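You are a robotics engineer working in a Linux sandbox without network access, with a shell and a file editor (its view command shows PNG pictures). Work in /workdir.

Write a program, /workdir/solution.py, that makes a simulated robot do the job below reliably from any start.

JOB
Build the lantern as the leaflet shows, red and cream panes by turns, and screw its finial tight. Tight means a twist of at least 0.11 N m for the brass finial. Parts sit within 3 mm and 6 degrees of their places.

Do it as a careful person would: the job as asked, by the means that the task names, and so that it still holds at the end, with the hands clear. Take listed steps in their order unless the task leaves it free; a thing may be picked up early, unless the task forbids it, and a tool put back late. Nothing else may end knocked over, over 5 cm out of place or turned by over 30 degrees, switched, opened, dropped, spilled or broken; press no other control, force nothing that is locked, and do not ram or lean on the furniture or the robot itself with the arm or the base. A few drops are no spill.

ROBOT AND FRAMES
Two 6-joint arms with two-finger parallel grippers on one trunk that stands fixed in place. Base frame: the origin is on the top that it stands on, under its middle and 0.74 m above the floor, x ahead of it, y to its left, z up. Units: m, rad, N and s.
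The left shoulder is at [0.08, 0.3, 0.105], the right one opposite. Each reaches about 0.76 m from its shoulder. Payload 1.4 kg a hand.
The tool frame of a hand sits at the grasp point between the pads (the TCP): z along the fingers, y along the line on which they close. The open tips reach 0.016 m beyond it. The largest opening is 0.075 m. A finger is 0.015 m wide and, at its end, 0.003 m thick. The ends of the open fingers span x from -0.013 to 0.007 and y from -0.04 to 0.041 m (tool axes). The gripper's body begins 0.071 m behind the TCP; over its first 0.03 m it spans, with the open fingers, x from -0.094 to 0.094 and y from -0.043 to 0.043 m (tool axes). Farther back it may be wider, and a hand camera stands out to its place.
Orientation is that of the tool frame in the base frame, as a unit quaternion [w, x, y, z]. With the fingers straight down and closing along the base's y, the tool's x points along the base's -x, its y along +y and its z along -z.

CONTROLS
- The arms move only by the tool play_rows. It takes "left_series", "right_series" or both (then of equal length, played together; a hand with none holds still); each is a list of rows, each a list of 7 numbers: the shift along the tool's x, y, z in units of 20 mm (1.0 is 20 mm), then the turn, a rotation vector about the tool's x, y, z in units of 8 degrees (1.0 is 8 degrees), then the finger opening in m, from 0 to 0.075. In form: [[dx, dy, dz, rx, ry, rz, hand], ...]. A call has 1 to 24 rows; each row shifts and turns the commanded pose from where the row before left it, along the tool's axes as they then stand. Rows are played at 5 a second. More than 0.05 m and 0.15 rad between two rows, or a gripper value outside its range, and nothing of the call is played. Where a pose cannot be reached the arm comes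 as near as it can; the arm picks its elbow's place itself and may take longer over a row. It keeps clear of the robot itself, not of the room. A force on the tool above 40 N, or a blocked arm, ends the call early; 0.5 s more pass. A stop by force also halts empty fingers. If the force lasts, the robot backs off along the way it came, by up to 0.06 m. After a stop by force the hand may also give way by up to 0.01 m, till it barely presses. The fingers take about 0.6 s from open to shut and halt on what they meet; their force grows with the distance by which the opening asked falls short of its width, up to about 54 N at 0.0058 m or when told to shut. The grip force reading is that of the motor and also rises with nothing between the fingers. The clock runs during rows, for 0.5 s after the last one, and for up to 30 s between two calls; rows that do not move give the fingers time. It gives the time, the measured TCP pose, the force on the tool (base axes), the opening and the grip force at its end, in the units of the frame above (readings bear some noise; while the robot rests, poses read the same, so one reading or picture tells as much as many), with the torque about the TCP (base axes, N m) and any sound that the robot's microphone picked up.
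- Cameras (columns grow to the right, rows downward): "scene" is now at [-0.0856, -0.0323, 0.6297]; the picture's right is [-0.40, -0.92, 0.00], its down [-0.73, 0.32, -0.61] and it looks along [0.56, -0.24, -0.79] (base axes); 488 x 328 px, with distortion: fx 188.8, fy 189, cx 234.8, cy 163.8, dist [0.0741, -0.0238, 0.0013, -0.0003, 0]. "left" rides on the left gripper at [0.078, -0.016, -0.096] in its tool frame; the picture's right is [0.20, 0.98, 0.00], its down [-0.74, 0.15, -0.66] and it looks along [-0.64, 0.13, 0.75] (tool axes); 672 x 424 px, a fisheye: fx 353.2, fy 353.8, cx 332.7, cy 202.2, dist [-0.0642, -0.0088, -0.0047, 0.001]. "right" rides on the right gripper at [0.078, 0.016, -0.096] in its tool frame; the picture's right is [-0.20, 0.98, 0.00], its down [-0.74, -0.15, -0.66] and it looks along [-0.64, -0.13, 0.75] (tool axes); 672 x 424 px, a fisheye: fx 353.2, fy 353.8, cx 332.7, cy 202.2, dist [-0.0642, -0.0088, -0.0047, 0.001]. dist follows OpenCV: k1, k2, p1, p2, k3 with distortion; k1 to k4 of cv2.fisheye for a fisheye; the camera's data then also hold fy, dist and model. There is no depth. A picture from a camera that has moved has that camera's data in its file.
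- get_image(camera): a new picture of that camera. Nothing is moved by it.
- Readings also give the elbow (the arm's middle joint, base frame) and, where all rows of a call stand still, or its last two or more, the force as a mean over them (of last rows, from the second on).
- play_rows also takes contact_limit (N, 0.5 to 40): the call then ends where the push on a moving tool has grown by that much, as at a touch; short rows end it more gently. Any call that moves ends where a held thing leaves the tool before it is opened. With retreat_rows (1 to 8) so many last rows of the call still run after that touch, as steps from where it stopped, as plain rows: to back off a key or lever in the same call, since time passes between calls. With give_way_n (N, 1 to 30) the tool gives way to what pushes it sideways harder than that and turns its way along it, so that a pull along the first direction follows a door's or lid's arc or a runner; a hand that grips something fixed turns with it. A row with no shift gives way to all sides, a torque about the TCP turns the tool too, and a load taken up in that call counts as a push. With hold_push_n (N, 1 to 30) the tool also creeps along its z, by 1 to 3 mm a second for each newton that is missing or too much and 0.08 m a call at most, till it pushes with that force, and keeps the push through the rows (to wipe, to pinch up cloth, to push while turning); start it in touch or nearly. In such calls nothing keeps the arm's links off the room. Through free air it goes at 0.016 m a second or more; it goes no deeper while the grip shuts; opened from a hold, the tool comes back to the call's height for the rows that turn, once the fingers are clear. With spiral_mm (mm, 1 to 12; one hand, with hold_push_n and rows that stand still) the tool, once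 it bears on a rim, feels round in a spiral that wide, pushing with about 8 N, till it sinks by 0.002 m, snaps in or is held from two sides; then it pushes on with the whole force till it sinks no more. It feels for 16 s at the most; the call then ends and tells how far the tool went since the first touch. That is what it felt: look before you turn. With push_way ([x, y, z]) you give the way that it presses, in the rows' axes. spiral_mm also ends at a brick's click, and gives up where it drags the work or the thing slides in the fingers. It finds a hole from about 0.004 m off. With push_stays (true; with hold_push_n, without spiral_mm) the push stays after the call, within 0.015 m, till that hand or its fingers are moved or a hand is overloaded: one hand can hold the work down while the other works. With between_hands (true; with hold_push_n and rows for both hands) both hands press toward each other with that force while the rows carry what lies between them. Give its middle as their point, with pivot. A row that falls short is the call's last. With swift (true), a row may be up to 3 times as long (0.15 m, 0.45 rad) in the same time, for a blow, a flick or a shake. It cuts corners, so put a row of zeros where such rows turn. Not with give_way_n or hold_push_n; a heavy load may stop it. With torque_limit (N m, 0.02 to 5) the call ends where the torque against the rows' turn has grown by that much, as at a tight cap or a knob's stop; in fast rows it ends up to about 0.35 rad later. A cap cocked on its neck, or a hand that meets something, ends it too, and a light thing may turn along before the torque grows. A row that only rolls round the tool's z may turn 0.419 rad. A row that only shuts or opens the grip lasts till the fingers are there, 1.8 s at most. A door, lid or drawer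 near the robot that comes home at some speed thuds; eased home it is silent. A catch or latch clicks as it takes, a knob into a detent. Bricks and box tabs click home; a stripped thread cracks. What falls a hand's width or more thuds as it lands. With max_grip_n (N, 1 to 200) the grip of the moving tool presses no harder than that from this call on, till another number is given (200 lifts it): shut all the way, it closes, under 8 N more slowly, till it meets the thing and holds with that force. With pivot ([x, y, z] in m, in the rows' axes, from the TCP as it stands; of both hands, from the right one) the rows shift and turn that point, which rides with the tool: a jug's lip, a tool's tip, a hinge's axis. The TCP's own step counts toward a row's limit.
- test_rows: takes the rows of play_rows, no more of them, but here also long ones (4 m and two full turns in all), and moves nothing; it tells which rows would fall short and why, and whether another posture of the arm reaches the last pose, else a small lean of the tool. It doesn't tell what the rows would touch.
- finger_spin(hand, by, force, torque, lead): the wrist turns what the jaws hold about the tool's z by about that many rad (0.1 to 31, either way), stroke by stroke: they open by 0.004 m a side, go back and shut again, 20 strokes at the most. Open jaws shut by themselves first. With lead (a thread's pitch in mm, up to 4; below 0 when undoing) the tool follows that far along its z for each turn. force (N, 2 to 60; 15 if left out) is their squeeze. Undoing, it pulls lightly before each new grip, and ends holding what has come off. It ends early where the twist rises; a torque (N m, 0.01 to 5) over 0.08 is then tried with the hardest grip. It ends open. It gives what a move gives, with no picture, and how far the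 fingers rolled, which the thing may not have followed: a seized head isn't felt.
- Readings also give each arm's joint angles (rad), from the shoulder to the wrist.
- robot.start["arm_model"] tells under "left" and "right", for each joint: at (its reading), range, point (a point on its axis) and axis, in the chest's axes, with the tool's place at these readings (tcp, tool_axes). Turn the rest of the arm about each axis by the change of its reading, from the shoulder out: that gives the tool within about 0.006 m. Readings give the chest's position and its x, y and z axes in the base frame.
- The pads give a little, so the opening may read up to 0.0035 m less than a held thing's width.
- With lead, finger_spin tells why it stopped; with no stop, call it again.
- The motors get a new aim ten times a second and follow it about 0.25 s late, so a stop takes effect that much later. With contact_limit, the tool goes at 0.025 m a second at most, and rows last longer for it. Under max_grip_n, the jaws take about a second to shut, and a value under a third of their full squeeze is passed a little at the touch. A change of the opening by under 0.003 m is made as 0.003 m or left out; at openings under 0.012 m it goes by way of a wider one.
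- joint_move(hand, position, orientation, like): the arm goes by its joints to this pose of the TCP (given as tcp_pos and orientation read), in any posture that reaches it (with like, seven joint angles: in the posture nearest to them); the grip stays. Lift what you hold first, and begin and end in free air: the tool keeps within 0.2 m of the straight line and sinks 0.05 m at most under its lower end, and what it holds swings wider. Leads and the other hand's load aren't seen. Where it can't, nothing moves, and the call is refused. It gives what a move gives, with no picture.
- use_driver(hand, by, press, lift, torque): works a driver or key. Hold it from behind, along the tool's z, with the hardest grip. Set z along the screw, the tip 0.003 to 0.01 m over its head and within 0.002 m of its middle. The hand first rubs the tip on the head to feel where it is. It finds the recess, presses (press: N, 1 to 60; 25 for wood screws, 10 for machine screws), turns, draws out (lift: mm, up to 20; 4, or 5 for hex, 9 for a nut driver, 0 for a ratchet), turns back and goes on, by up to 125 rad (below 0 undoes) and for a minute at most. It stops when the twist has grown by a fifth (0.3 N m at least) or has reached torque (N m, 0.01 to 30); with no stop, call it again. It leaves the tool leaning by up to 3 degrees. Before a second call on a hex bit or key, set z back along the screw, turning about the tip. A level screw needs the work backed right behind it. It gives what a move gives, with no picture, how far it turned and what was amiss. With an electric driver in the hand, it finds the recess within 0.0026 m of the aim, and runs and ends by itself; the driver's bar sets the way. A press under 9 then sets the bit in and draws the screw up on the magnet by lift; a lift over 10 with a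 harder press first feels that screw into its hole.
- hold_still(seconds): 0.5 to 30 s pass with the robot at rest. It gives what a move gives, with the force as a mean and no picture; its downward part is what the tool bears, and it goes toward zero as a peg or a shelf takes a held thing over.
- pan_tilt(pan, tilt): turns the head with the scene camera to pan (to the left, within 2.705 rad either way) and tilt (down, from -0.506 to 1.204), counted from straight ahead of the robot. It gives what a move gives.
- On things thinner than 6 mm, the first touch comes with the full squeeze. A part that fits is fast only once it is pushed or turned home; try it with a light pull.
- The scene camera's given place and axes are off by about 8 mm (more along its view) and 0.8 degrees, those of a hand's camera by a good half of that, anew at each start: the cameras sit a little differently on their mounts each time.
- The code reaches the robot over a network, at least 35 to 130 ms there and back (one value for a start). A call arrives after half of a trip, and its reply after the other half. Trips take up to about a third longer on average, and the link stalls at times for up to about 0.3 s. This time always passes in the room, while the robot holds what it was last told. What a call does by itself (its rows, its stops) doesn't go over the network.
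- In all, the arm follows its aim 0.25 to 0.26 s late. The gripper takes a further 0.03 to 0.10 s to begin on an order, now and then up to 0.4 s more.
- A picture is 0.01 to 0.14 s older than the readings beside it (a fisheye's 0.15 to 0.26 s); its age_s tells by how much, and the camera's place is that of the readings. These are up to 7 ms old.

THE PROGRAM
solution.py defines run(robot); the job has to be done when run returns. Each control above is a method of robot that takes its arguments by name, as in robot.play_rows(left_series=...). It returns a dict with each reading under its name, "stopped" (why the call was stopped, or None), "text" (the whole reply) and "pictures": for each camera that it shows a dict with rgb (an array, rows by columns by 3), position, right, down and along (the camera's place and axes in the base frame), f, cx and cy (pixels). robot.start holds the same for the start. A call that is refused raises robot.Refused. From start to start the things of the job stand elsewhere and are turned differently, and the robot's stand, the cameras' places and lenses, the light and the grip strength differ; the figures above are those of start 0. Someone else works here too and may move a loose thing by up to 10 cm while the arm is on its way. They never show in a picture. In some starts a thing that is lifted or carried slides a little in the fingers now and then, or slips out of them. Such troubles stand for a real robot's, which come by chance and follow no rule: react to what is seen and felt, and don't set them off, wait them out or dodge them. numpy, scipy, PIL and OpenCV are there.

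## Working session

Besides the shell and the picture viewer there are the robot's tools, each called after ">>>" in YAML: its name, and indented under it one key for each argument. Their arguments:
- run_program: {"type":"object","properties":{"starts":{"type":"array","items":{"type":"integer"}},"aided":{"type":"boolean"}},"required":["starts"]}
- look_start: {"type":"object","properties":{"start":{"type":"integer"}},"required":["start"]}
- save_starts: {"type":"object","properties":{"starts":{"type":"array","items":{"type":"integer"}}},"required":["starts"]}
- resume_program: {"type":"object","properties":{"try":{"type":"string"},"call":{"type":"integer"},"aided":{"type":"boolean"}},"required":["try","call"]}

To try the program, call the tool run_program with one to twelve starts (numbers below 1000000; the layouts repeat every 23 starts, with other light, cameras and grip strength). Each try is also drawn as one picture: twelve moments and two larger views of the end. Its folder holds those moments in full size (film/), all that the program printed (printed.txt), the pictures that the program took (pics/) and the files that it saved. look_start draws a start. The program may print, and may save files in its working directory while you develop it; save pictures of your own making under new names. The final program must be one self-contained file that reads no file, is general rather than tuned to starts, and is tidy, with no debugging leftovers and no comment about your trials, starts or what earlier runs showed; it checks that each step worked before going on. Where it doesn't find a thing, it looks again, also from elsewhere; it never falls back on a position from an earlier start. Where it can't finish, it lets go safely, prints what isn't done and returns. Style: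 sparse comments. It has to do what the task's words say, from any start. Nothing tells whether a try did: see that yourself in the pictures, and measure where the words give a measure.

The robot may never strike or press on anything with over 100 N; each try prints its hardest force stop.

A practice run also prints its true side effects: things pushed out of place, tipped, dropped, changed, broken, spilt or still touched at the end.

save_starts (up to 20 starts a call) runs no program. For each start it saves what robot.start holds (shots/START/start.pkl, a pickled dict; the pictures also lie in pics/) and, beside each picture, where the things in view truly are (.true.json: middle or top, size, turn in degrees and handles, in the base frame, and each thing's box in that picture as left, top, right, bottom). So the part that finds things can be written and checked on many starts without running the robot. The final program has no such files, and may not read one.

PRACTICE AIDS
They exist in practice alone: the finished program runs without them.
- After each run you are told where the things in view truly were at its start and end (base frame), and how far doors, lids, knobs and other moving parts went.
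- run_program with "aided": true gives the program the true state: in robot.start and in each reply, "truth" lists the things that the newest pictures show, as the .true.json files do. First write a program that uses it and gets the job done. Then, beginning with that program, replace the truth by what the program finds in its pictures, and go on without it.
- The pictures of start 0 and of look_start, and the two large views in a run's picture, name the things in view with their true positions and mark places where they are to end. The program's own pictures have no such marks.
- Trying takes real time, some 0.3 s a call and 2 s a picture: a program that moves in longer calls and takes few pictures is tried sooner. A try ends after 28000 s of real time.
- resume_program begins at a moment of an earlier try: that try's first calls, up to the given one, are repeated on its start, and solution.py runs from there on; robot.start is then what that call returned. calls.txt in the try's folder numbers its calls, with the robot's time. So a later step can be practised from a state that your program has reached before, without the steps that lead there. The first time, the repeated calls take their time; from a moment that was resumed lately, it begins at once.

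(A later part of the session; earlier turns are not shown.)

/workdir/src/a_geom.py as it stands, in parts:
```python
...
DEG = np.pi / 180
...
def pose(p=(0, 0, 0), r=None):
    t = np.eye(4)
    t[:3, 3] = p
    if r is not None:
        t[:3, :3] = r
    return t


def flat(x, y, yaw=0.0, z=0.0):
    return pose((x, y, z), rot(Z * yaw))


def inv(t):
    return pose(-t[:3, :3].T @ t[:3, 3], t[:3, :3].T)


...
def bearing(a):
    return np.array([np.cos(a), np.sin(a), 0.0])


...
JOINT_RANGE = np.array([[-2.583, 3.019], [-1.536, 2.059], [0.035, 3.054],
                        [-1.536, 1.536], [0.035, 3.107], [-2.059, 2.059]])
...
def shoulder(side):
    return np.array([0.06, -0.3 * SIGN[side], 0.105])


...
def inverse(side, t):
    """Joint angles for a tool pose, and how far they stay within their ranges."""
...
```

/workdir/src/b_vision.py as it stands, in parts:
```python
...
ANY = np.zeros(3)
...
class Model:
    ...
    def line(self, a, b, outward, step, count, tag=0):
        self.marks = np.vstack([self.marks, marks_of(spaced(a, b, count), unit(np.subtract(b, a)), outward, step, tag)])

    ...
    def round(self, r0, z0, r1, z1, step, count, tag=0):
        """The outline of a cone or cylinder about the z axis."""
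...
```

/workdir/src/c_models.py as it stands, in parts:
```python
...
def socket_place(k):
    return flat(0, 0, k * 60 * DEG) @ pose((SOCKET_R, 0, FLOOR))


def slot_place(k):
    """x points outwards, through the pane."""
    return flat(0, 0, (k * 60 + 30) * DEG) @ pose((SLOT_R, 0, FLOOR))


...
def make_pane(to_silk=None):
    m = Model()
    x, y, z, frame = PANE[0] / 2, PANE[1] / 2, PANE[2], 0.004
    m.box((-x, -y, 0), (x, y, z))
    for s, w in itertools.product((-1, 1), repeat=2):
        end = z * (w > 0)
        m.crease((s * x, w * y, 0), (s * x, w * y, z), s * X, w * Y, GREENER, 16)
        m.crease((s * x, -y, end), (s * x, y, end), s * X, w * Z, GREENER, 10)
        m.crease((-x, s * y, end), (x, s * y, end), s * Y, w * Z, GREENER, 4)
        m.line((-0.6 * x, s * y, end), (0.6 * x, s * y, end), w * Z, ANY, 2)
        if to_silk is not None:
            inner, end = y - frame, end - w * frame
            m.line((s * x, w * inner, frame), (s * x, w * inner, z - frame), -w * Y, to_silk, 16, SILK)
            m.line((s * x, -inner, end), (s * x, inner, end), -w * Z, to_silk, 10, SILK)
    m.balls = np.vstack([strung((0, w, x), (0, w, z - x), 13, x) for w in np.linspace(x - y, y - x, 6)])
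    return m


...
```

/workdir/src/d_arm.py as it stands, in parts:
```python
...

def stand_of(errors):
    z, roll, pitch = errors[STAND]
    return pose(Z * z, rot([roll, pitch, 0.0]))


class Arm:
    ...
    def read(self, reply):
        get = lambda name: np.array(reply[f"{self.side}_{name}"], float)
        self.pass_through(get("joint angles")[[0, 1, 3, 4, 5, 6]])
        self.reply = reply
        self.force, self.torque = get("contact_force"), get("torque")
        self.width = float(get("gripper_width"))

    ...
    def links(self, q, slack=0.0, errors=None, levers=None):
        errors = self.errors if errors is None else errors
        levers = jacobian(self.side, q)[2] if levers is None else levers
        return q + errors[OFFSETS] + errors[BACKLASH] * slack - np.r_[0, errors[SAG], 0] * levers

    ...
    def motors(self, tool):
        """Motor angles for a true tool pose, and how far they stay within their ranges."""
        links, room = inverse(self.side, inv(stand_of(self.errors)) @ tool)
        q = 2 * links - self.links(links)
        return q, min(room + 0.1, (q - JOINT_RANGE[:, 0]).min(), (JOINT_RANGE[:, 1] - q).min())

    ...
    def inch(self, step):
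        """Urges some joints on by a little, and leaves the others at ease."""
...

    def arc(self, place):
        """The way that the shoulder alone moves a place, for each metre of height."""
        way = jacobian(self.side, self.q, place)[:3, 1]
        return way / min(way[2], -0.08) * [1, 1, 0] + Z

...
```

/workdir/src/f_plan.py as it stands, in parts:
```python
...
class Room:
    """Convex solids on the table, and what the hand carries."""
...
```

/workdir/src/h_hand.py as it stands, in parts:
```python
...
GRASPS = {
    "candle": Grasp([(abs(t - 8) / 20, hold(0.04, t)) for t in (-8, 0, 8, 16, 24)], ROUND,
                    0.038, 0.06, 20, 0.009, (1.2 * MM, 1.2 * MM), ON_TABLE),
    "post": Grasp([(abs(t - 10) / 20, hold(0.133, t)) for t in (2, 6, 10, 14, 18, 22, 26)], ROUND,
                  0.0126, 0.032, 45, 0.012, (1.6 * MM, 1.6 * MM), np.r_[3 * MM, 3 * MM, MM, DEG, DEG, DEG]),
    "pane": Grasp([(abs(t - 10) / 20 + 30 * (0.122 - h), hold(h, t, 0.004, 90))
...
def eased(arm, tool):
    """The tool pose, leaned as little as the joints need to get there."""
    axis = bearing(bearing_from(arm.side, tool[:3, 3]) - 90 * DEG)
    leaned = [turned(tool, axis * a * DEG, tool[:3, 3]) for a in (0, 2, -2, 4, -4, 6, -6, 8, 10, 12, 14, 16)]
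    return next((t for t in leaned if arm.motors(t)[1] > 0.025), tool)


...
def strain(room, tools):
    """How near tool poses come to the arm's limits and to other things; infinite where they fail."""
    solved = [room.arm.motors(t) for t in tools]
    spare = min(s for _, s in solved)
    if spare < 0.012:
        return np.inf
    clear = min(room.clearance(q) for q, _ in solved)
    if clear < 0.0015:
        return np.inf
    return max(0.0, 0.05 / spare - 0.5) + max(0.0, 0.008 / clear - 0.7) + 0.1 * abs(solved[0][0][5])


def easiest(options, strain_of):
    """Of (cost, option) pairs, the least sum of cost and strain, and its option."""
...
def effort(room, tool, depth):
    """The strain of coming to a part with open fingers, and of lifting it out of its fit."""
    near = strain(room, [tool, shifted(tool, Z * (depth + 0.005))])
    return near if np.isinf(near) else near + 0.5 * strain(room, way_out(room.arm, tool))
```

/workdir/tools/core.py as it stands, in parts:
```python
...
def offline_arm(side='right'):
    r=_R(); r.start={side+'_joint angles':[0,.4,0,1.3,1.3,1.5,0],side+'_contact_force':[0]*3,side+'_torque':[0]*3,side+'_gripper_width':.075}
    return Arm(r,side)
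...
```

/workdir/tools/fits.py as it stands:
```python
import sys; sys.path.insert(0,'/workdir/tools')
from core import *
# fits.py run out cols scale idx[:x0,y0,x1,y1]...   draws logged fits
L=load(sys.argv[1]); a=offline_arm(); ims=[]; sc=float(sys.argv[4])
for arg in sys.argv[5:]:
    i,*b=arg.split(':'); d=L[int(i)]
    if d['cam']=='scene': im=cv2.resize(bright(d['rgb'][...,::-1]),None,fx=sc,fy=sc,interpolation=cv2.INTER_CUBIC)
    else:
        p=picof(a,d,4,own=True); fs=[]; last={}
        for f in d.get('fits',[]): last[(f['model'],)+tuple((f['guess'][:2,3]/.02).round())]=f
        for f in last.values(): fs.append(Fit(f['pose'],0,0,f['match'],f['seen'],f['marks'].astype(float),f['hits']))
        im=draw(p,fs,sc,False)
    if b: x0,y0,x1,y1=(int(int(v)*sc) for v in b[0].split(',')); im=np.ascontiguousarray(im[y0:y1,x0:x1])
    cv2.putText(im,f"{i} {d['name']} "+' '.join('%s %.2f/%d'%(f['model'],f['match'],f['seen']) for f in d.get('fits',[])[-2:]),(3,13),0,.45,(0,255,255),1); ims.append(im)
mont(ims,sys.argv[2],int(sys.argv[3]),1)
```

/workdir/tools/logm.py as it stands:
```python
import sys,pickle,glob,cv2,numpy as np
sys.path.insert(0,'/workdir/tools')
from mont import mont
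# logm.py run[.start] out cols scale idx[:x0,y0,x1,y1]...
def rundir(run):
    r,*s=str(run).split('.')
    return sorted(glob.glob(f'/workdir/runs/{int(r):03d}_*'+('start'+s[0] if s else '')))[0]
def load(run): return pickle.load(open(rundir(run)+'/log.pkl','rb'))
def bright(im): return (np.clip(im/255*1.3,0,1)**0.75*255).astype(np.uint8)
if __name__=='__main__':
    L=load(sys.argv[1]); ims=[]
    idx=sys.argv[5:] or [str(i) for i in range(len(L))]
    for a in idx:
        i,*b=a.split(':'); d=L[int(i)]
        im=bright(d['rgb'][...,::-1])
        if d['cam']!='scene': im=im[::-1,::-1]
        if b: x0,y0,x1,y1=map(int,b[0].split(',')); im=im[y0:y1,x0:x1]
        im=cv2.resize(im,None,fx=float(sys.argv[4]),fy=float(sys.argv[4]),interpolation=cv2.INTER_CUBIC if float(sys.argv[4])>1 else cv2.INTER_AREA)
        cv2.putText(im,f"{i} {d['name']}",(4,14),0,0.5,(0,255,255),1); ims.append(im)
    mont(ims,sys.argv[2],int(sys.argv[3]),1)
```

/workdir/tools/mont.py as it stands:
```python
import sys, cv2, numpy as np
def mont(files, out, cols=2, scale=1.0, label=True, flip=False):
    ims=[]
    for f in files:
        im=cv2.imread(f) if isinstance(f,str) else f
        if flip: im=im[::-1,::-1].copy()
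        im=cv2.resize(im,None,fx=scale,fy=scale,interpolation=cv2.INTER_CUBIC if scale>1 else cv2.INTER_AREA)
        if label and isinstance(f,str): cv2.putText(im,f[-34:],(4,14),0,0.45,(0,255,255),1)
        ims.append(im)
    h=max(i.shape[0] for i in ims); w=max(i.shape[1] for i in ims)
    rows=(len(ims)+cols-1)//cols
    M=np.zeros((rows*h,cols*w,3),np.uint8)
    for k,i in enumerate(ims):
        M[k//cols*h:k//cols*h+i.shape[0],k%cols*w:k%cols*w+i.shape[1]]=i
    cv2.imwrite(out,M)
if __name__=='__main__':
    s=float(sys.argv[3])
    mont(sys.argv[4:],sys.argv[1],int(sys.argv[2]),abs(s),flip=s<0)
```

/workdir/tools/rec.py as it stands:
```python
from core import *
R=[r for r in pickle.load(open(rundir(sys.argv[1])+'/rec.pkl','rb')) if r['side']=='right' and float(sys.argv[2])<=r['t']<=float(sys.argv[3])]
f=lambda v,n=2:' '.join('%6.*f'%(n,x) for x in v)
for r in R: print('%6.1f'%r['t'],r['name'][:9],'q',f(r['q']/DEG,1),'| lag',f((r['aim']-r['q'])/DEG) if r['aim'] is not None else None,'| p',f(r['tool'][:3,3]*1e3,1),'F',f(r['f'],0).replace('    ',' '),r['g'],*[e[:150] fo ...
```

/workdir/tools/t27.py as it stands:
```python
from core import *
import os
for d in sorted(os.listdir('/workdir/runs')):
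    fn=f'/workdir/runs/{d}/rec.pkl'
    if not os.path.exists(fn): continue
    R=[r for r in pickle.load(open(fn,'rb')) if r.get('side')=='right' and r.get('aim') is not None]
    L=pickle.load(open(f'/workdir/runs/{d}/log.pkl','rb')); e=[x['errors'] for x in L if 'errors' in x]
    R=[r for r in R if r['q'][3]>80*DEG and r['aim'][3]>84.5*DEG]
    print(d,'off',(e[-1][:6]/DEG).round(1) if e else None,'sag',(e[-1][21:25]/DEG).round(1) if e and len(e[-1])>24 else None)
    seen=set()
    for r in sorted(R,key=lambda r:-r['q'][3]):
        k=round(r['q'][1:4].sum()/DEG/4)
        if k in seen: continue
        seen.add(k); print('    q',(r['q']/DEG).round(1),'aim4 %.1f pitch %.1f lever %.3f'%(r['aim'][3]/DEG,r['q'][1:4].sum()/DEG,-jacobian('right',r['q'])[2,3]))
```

```bash
cd /workdir/tools; sed -i "s/if not os.path.exists(fn): continue/if not os.path.exists(fn) or not os.path.exists(fn.replace('rec.','log.')): continue/" t27.py; python3 t27.py 2>&1 | cut -c1-150
```

```text
009_start0 off [0. 0. 0. 0. 0. 0.] sag None
    q [ 63.5 -15.2 101.8  85.2 112.4  12.8] aim4 85.8 pitch 171.8 lever -0.010
    q [-40.   10.2  65.1  85.1  90.1   0.2] aim4 85.6 pitch 160.4 lever 0.039
    q [ -6.2 -17.5 100.7  84.2  74.5 -50.8] aim4 84.7 pitch 167.5 lever 0.026
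    q [-54.6 -24.6 102.6  84.1  90.4   0.6] aim4 84.8 pitch 162.1 lever 0.032
010_start0 off [0. 0. 0. 0. 0. 0.] sag None
    q [ 29.8 -26.7 108.   85.6  89.7   1.1] aim4 85.8 pitch 166.9 lever 0.012
    q [17.4 29.4 79.3 85.5 84.  22.5] aim4 85.4 pitch 194.2 lever -0.098
    q [ 54.1 -16.5 102.9  85.3 112.4  12.8] aim4 86.3 pitch 171.7 lever -0.009
    q [ 30.6  29.2  79.2  85.3  95.8 -22.7] aim4 86.2 pitch 193.7 lever -0.096
    q [-59.4 -27.3 108.   84.9  90.1  -1. ] aim4 85.8 pitch 165.6 lever 0.017
010_start11 off [0. 0. 0. 0. 0. 0.] sag None
    q [-59.2 -27.1 107.4  85.4  90.3   0.8] aim4 85.8 pitch 165.7 lever 0.017
010_start15 off [0. 0. 0. 0. 0. 0.] sag None
    q [-19.4 -23.1 107.7  87.1  90.3  49.6] aim4 87.9 pitch 171.7 lever 0.006
    q [ 60.1 -27.5 108.2  85.4  89.4  -0.9] aim4 85.8 pitch 166.1 lever 0.015
    q [-59.9 -27.4 108.1  85.2  91.2  -0.4] aim4 85.8 pitch 165.9 lever 0.016
010_start16 off [0. 0. 0. 0. 0. 0.] sag None
    q [11.2 32.2 74.8 87.1 84.2 22.6] aim4 87.6 pitch 194.1 lever -0.097
    q [ 24.   31.7  75.5  86.5  95.7 -22.8] aim4 87.6 pitch 193.7 lever -0.096
    q [ 30.7 -26.6 108.1  85.3  89.9   0.6] aim4 84.9 pitch 166.8 lever 0.012
    q [ -0.3 -27.8 108.5  84.9  89.7  -0.5] aim4 85.8 pitch 165.6 lever 0.017
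    q [ 46.7 -14.3 101.4  84.  112.   11.6] aim4 85.2 pitch 171.1 lever -0.007
010_start17 off [0. 0. 0. 0. 0. 0.] sag None
    q [ 34.3 -24.4 108.2  86.9  89.6 -49.4] aim4 87.9 pitch 170.7 lever 0.011
    q [ 59.9 -27.5 108.3  85.1  89.4  -0.3] aim4 85.8 pitch 165.9 lever 0.016
    q [ 30.2 -26.6 108.5  84.7  90.1  -0.8] aim4 84.9 pitch 166.6 lever 0.013
010_start2 off [0. 0. 0. 0. 0. 0.] sag None
    q [ 60.1 -27.8 108.5  85.2  89.9   0.2] aim4 84.9 pitch 165.9 lever 0.016
    q [ -0.2 -26.9 107.9  85.   89.7   0. ] aim4 85.8 pitch 166.0 lever 0.015
011_start16 off [ 0.  -0.2  0.5 -4.2 -0.6 -1.1] sag None
    q [ 55.8 -26.6 108.3  85.5  90.1   0.8] aim4 84.9 pitch 167.2 lever 0.010
    q [-38.7  22.5  86.6  85.5  90.2   1.1] aim4 86.3 pitch 194.6 lever -0.103
    q [ 26.6  26.5  81.3  85.3 113.4 113.4] aim4 86.2 pitch 193.1 lever -0.038
    q [32.8 16.2 86.6 85.1 71.  80.4] aim4 85.8 pitch 187.9 lever -0.037
    q [-50.9 -27.6 108.1  85.   89.9  -1.4] aim4 85.8 pitch 165.5 lever 0.017
012_start0 off [ 0.   0.   0.4  3.   0.2 -2.3] sag [ 0.8 -1.5  4.4  4.3]
    q [-50.2 -27.  107.4  85.8  90.    0. ] aim4 85.8 pitch 166.2 lever 0.015
    q [17.8 31.5 48.4 84.9 90.3  6.7] aim4 86.8 pitch 164.8 lever 0.021
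    q [19.  -2.4 92.2 84.7 99.1 82.6] aim4 85.4 pitch 174.5 lever 0.018
013_start16 off [0. 0. 0. 0. 0. 0.] sag [ 1.3 -1.4  4.7  3.8]
    q [ 55.4 -26.5 108.2  85.5  89.9   0.6] aim4 84.9 pitch 167.1 lever 0.011
    q [-50.8 -27.5 108.2  84.9  89.8  -1.2] aim4 85.8 pitch 165.6 lever 0.017
014_start16 off [ 0.   0.5 -0.4 -3.5 -0.4 -0.7] sag [ 0.7 -1.8  4.3  3.9]
    q [10.5 32.1 70.6 85.7 87.4 35.7] aim4 86.7 pitch 188.4 lever -0.070
    q [ 55.4 -26.7 108.4  85.4  89.9   0.3] aim4 84.9 pitch 167.1 lever 0.011
    q [-51.2 -27.3 108.1  84.9  89.8  -1.2] aim4 85.8 pitch 165.8 lever 0.016
015_start0 off [ 0.  -0.   0.4  2.9  0.3 -2.4] sag [ 0.7 -1.2  4.6  4. ]
    q [21.5 27.5 62.5 86.  98.8 85.3] aim4 87.1 pitch 176.0 lever 0.013
    q [-50.2 -27.2 107.4  85.6  89.9   0. ] aim4 85.8 pitch 165.8 lever 0.016
016_start0 off None sag None
017_start0 off None sag None
018_start0 off [ 0.  -0.2  0.4  2.9  0.3 -2.5] sag [ 0.9 -0.9  4.7  4.2]
    q [21.2 28.8 61.4 86.2 98.6 85.2] aim4 87.9 pitch 176.4 lever 0.012
    q [-49.4 -26.8 107.   85.6  90.4   0.6] aim4 85.7 pitch 165.8 lever 0.016
    q [21.5 24.4 62.  85.5 98.8 85.7] aim4 85.2 pitch 171.9 lever 0.031
    q [28.3 33.7 49.4 85.3 89.   2.5] aim4 87.9 pitch 168.4 lever 0.005
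019_start0 off None sag None
    q [28.1 23.7 52.9 85.4 89.5  3.1] aim4 84.9 pitch 162.0 lever 0.032
    q [28.1 23.7 52.8 85.4 89.5  3.1] aim4 84.7 pitch 162.0 lever 0.033
    q [ 0.  33.4 36.3 84.3 90.3 -0.1] aim4 87.9 pitch 154.0 lever 0.066
    q [-0.1 33.2 36.4 84.3 90.3 -0.1] aim4 87.9 pitch 153.8 lever 0.066
```

```bash
cd /workdir; python3 tools/fits.py 18 /workdir/view/a.png 3 2.0 78:230,60,450,424 79:230,60,450,424 80:230,60,450,424 81:230,60,450,424 82:230,60,450,424 83:230,60,450,424; cd tools; python3 rec.py 18 628 640 | cut -c1-170
```

```text
 628.3 put pane q   33.1    4.6   91.8   71.5   85.0  -22.9 | lag  -0.11   1.06  -0.24   0.11   0.01   0.00 | p  304.9 -146.0  155.8 F  -3  -1  -0 0.0042
 629.2 put pane q   33.0    5.0   91.8   71.5   85.0  -22.9 | lag   0.11   1.12  -0.24   0.00   0.01   0.00 | p  305.3 -145.8  154.0 F  -2  -0  -1 0.0042
 630.0 put pane q   32.9    5.4   91.9   71.5   85.0  -22.9 | lag   0.11   1.12  -0.35   0.00   0.01   0.00 | p  305.3 -146.0  151.6 F  -2  -1  -1 0.0042
 630.8 put pane q   32.8    5.7   91.9   71.5   85.0  -22.9 | lag   0.11   1.24  -0.23   0.00   0.01   0.00 | p  305.7 -146.1  150.2 F  -2  -0  -0 0.0042
 631.6 put pane q   32.8    6.3   91.9   71.5   85.1  -22.9 | lag   0.00   0.90  -0.23   0.00  -0.05   0.00 | p  306.2 -145.9  147.2 F  -2  -0  -1 0.0042
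 632.4 put pane q   32.8    6.6   91.9   71.5   85.1  -22.9 | lag   0.00   1.24  -0.23   0.00   0.01   0.00 | p  306.4 -145.8  145.9 F  -2  -1  -1 0.0042
 635.6 put pane q   32.8    3.6   96.0   68.1   84.9  -23.0 | lag  -0.40  -1.43   1.43  -1.22  -0.71  -0.83 | p  303.0 -147.7  141.9 F   3   2   1 0.0042
 637.5 put pane q   32.5    3.5   96.1   68.0   84.6  -23.1 | lag  -0.11  -1.31   1.37  -1.11  -0.42  -0.71 | p  303.5 -148.2  142.1 F   2   2   1 0.0221
 639.5 put pane q   32.6    4.7   85.9   76.8   84.6  -23.0 | lag   0.32   0.87  -0.54   0.49   0.05   0.75 | p  303.9 -147.5  180.7 F  -2  -2  -3 0.0221
```

View /workdir/view/a.png

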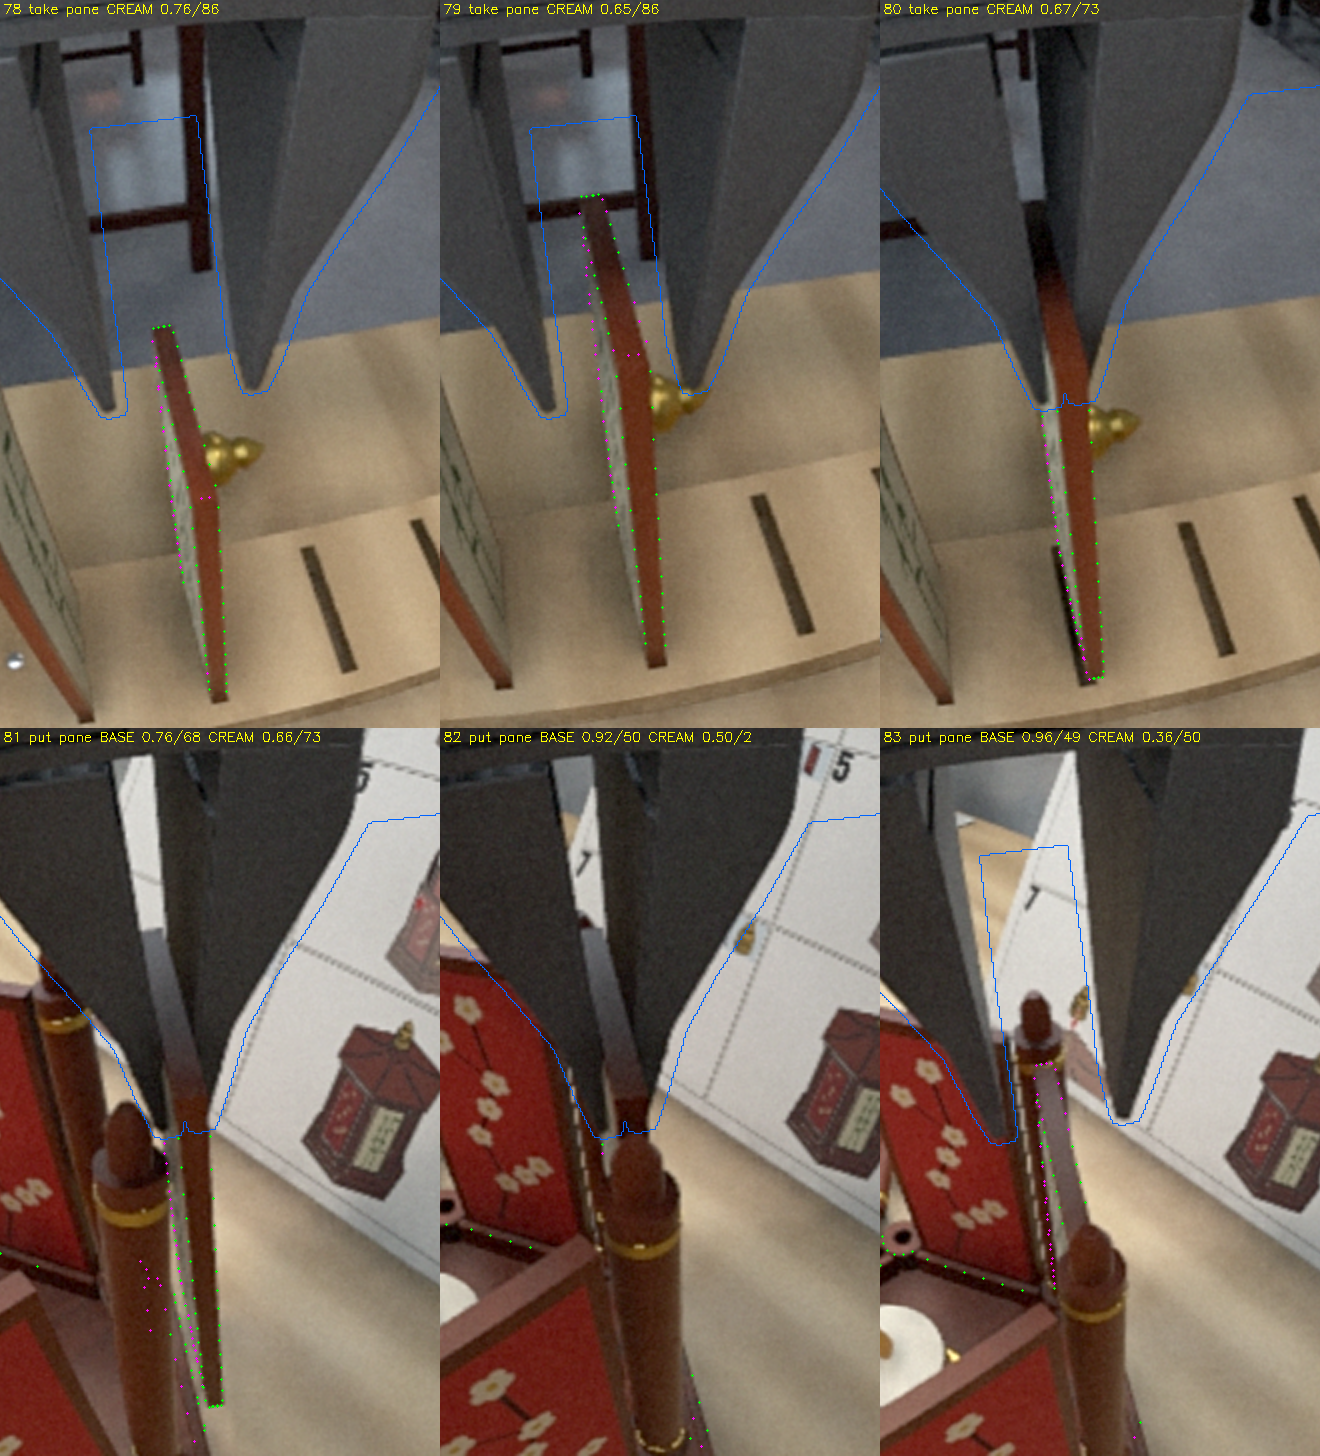

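```bash
cd /workdir; python3 tools/fits.py 18 /workdir/view/a.png 3 2.0 69:230,60,450,424 75:230,60,450,424 63:230,60,450,424 77:230,60,450,424 71:230,60,450,424 87:230,60,450,424
```

```text
(no output)
```

View /workdir/view/a.png

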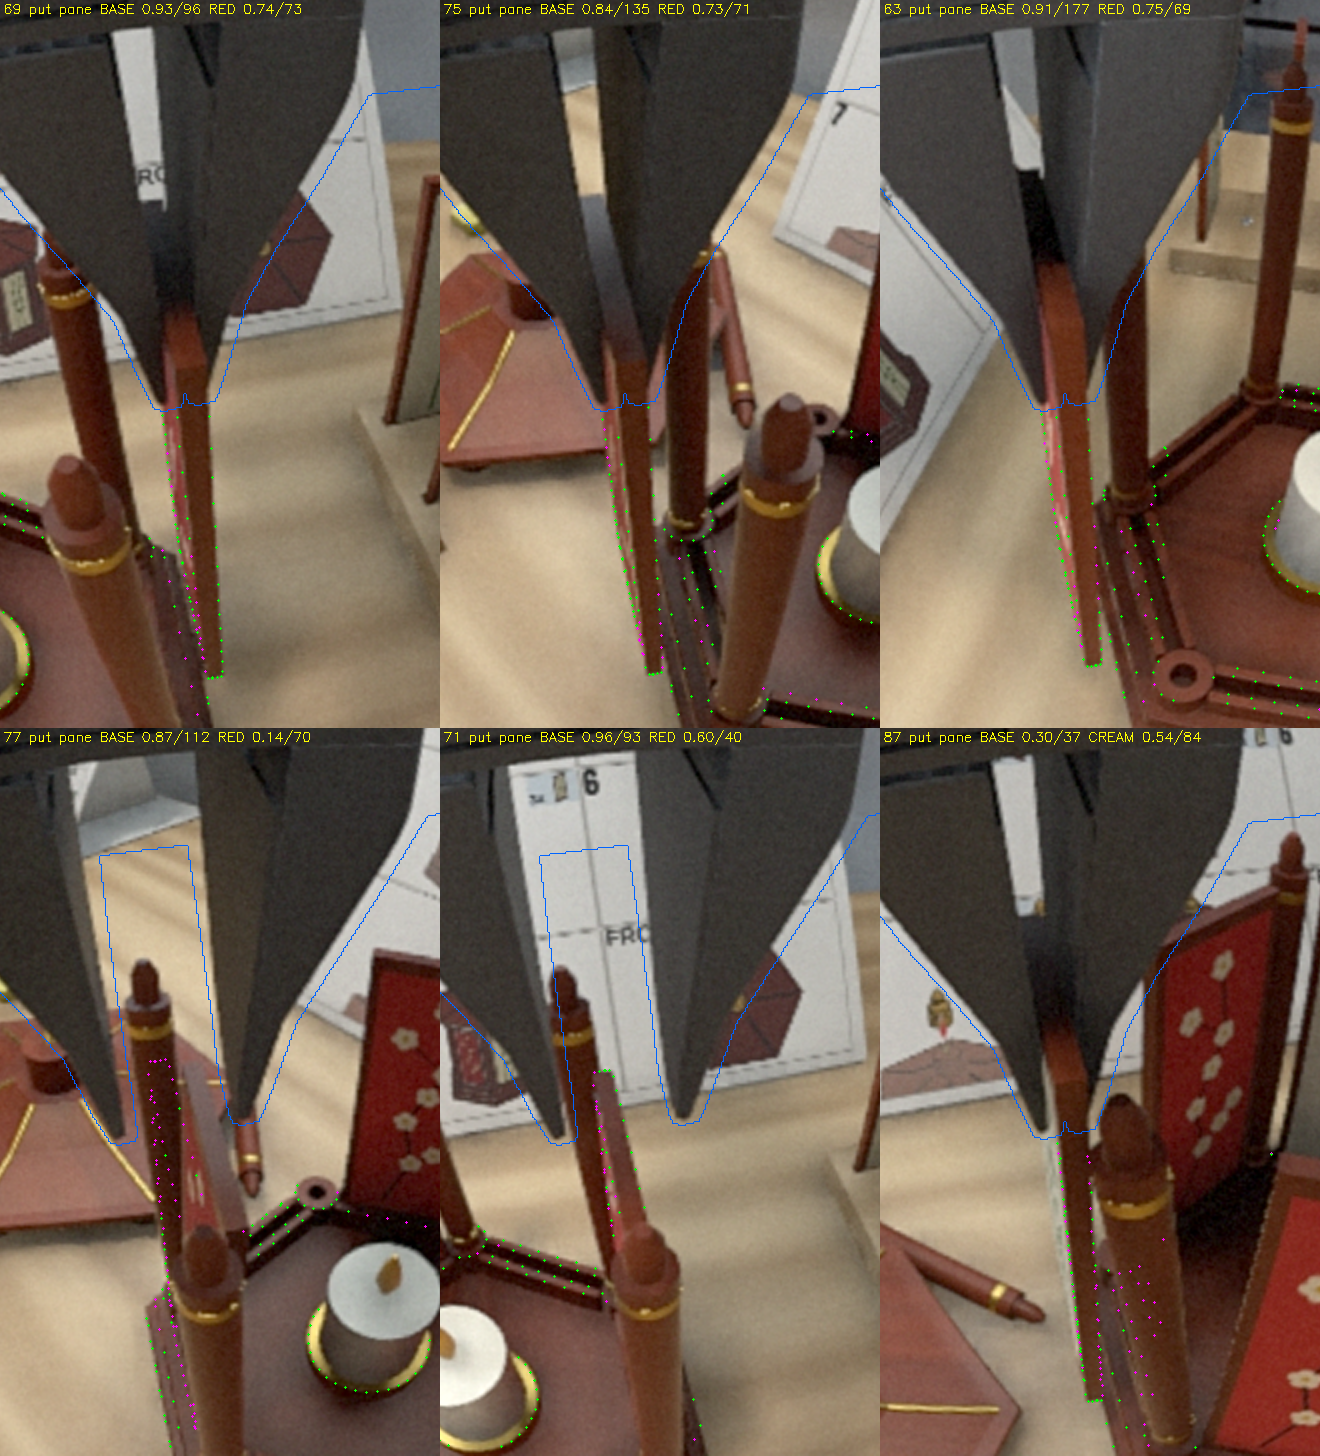

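```bash
cd /workdir; python3 - <<'EOF'
import re
p='src/d_arm.py'; s=open(p).read()
s=s.replace('''def stand_of(errors):''','''def leeway(q):
    """How far motor angles stay within their ranges; a stretched elbow leaves the wrist less pitch."""
    bend = max(q[2] - 14 * DEG, 0.1)
    return min((q - JOINT_RANGE[:, 0]).min(), (JOINT_RANGE[:, 1] - q).min(), JOINT_RANGE[3, 1] - 0.028 / bend - q[3])


def stand_of(errors):''')
s=s.replace('''        return q, min(room + 0.1, (q - JOINT_RANGE[:, 0]).min(), (JOINT_RANGE[:, 1] - q).min())''','''        return q, min(room + 0.1, leeway(q))''')
s=s.replace('''    def arc(self, place):''','''    def settle(self, tool, near=0.25 * DEG, tries=8):
        """Brings each joint near its angle for a tool pose."""
        goal = inverse(self.side, inv(stand_of(self.errors)) @ tool)[0]
        for _ in range(tries):
            miss = goal - self.links(self.q, self.slack)
            miss[np.abs(miss) < near * np.array([0.6, 1.4, 1.6, 1, 1, 1])] = 0
            if not miss.any() or not self.inch(miss):
                return

    def arc(self, place):''')
open(p,'w').write(s)
p='src/h_hand.py'; s=open(p).read()
s=s.replace('''    return max(0.0, 0.05 / spare - 0.5) + max(0.0, 0.008 / clear - 0.7) + 0.1 * abs(solved[0][0][5])''','''    q = solved[0][0]
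    return (max(0.0, 0.05 / spare - 0.5) + max(0.0, 0.008 / clear - 0.7) + 0.1 * abs(q[5])
            + 2 * max(0.0, 62 * DEG - q[2]))''')
s=s.replace("if arm.motors(t)[1] > 0.025), tool)","if arm.motors(t)[1] > 0.02), tool)").replace("if spare < 0.012:","if spare < 0.005:")
open(p,'w').write(s)
p='src/c_models.py'; s=open(p).read()
s=s.replace('''        m.line((-0.6 * x, s * y, end), (0.6 * x, s * y, end), w * Z, ANY, 2)\n''','')
open(p,'w').write(s)
EOF
cd tools; cat > t28.py <<'EOF'
from core import *
a=offline_arm()
def cost(name,t,solids=()):
    gr=GRASPS[name]; room=Room(a,solids,None,gr.opening)
    spins=gr.spins if name!='post' else gr.spins[::2]
    c,o=easiest([(c,(g,s)) for c,g in gr.holds for s in spins],lambda o:effort(room,t@o[1]@o[0],gr.depth))
    return c
for r in (.18,.21,.24,.27,.30,.33):
    for yaw in (0,15,30):
        B=flat(*(shoulder('right')[:2]+r*bearing(.4)[:2]),.4+yaw*DEG)
        print('r %.2f yaw %2d'%(r,yaw),'posts',np.round([cost('post',B@socket_place(k)) for k in range(6)],1),'panes',np.round([cost('pane',B@slot_place(k)) for k in range(6)],1),'roof %.1f'%cost('roof',B@pose(Z*.153)))
print('rack panes',[np.round([cost('pane',flat(x+dx,-.382+dy,0,.003)) for x in np.arange(.227,.46,.045)],1) for dx,dy in((0,0),(0,-.1),(-.05,-.15),(0,.05))])
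print('rack posts',[np.round([cost('post',flat(x+dx,y+dy,0,.002)) for x in (.207,.253) for y in(.069,.023,-.023)],1) for dx,dy in((0,0),(0,.05))])
print('roof',cost('roof',flat(.398,.068)),cost('roof',flat(.414,.037)),'candle',cost('candle',flat(.177,-.303)),cost('candle',flat(.437,-.59)))
EOF
time python3 t28.py
```

```text
r 0.18 yaw  0 posts [0.  0.1 0.3 1.7 0.3 0.1] panes [0.5 0.  1.3 1.3 0.  0.5] roof 0.4
r 0.18 yaw 15 posts [0.  0.  0.5 1.6 0.2 0. ] panes [0.3 0.  inf 0.5 0.1 0.6] roof 0.4
r 0.18 yaw 30 posts [0.  0.1 0.8 0.7 0.1 0. ] panes [0.1 0.2 inf 0.2 0.1 1.1] roof 0.4
r 0.21 yaw  0 posts [0.  0.  0.2 0.5 0.2 0. ] panes [0.4 0.  0.7 0.7 0.  0.4] roof 0.3
r 0.21 yaw 15 posts [0.  0.  0.2 0.5 0.1 0. ] panes [0.2 0.  1.5 0.2 0.1 0.5] roof 0.3
r 0.21 yaw 30 posts [0.  0.  0.4 0.4 0.  0. ] panes [0.1 0.  inf 0.  0.1 0.9] roof 0.3
r 0.24 yaw  0 posts [0.1 0.  0.1 0.2 0.1 0. ] panes [0.5 0.  0.4 0.4 0.  0.5] roof 0.3
r 0.24 yaw 15 posts [0.1 0.  0.1 0.2 0.  0. ] panes [0.2 0.  0.9 0.1 0.1 0.6] roof 0.3
r 0.24 yaw 30 posts [0.1 0.  0.2 0.2 0.  0.1] panes [0.1 0.  2.2 0.  0.1 1.1] roof 0.3
r 0.27 yaw  0 posts [0.2 0.1 0.  0.1 0.  0.1] panes [0.3 0.  0.2 0.2 0.  0.3] roof 0.3
r 0.27 yaw 15 posts [0.2 0.  0.  0.1 0.  0.1] panes [0.3 0.  0.5 0.1 0.1 0.7] roof 0.3
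r 0.27 yaw 30 posts [0.2 0.  0.1 0.1 0.  0.2] panes [0.1 0.  1.3 0.  0.1 1.2] roof 0.3
r 0.30 yaw  0 posts [0.2 0.2 0.  0.  0.  0.2] panes [0.6 0.  0.2 0.2 0.  0.6] roof 0.3
r 0.30 yaw 15 posts [0.3 0.1 0.  0.  0.  0.1] panes [0.4 0.  0.6 0.1 0.1 1.2] roof 0.3
r 0.30 yaw 30 posts [0.2 0.1 0.  0.  0.1 0.2] panes [0.2 0.  1.1 0.  0.2 4.6] roof 0.3
r 0.33 yaw  0 posts [0.3 0.3 0.1 0.  0.1 0.3] panes [0.8 0.  0.2 0.2 0.  0.8] roof 0.2
r 0.33 yaw 15 posts [0.4 0.1 0.  0.  0.1 0.4] panes [0.6 0.  0.5 0.1 0.2 2.4] roof 0.2
r 0.33 yaw 30 posts [0.4 0.2 0.  0.  0.2 0.4] panes [0.2 0.  0.9 0.  0.2 inf] roof 0.2
rack panes [array([0.3, 0.2, 0.2, 0.3, 0.4, 1.4]), array([0.1, 0.1, 0.1, 0.3, 0.5, 1. ]), array([0.1, 0.1, 0.1, 0.1, 0.4, 0.5]), array([0.8, 0.4, 0.3, 0.5, 0.6, 2.6])]
rack posts [array([0.2, 0. , 0. , 0.4, 0.2, 0. ]), array([0.6, 0.2, 0. , 0.8, 0.4, 0.1])]
roof 0.2690190286791849 0.02351841016412983 candle 0.48385447577506635 0.4188497898558762
real	0m11.756s
user	0m11.790s
sys	0m0.083s
```

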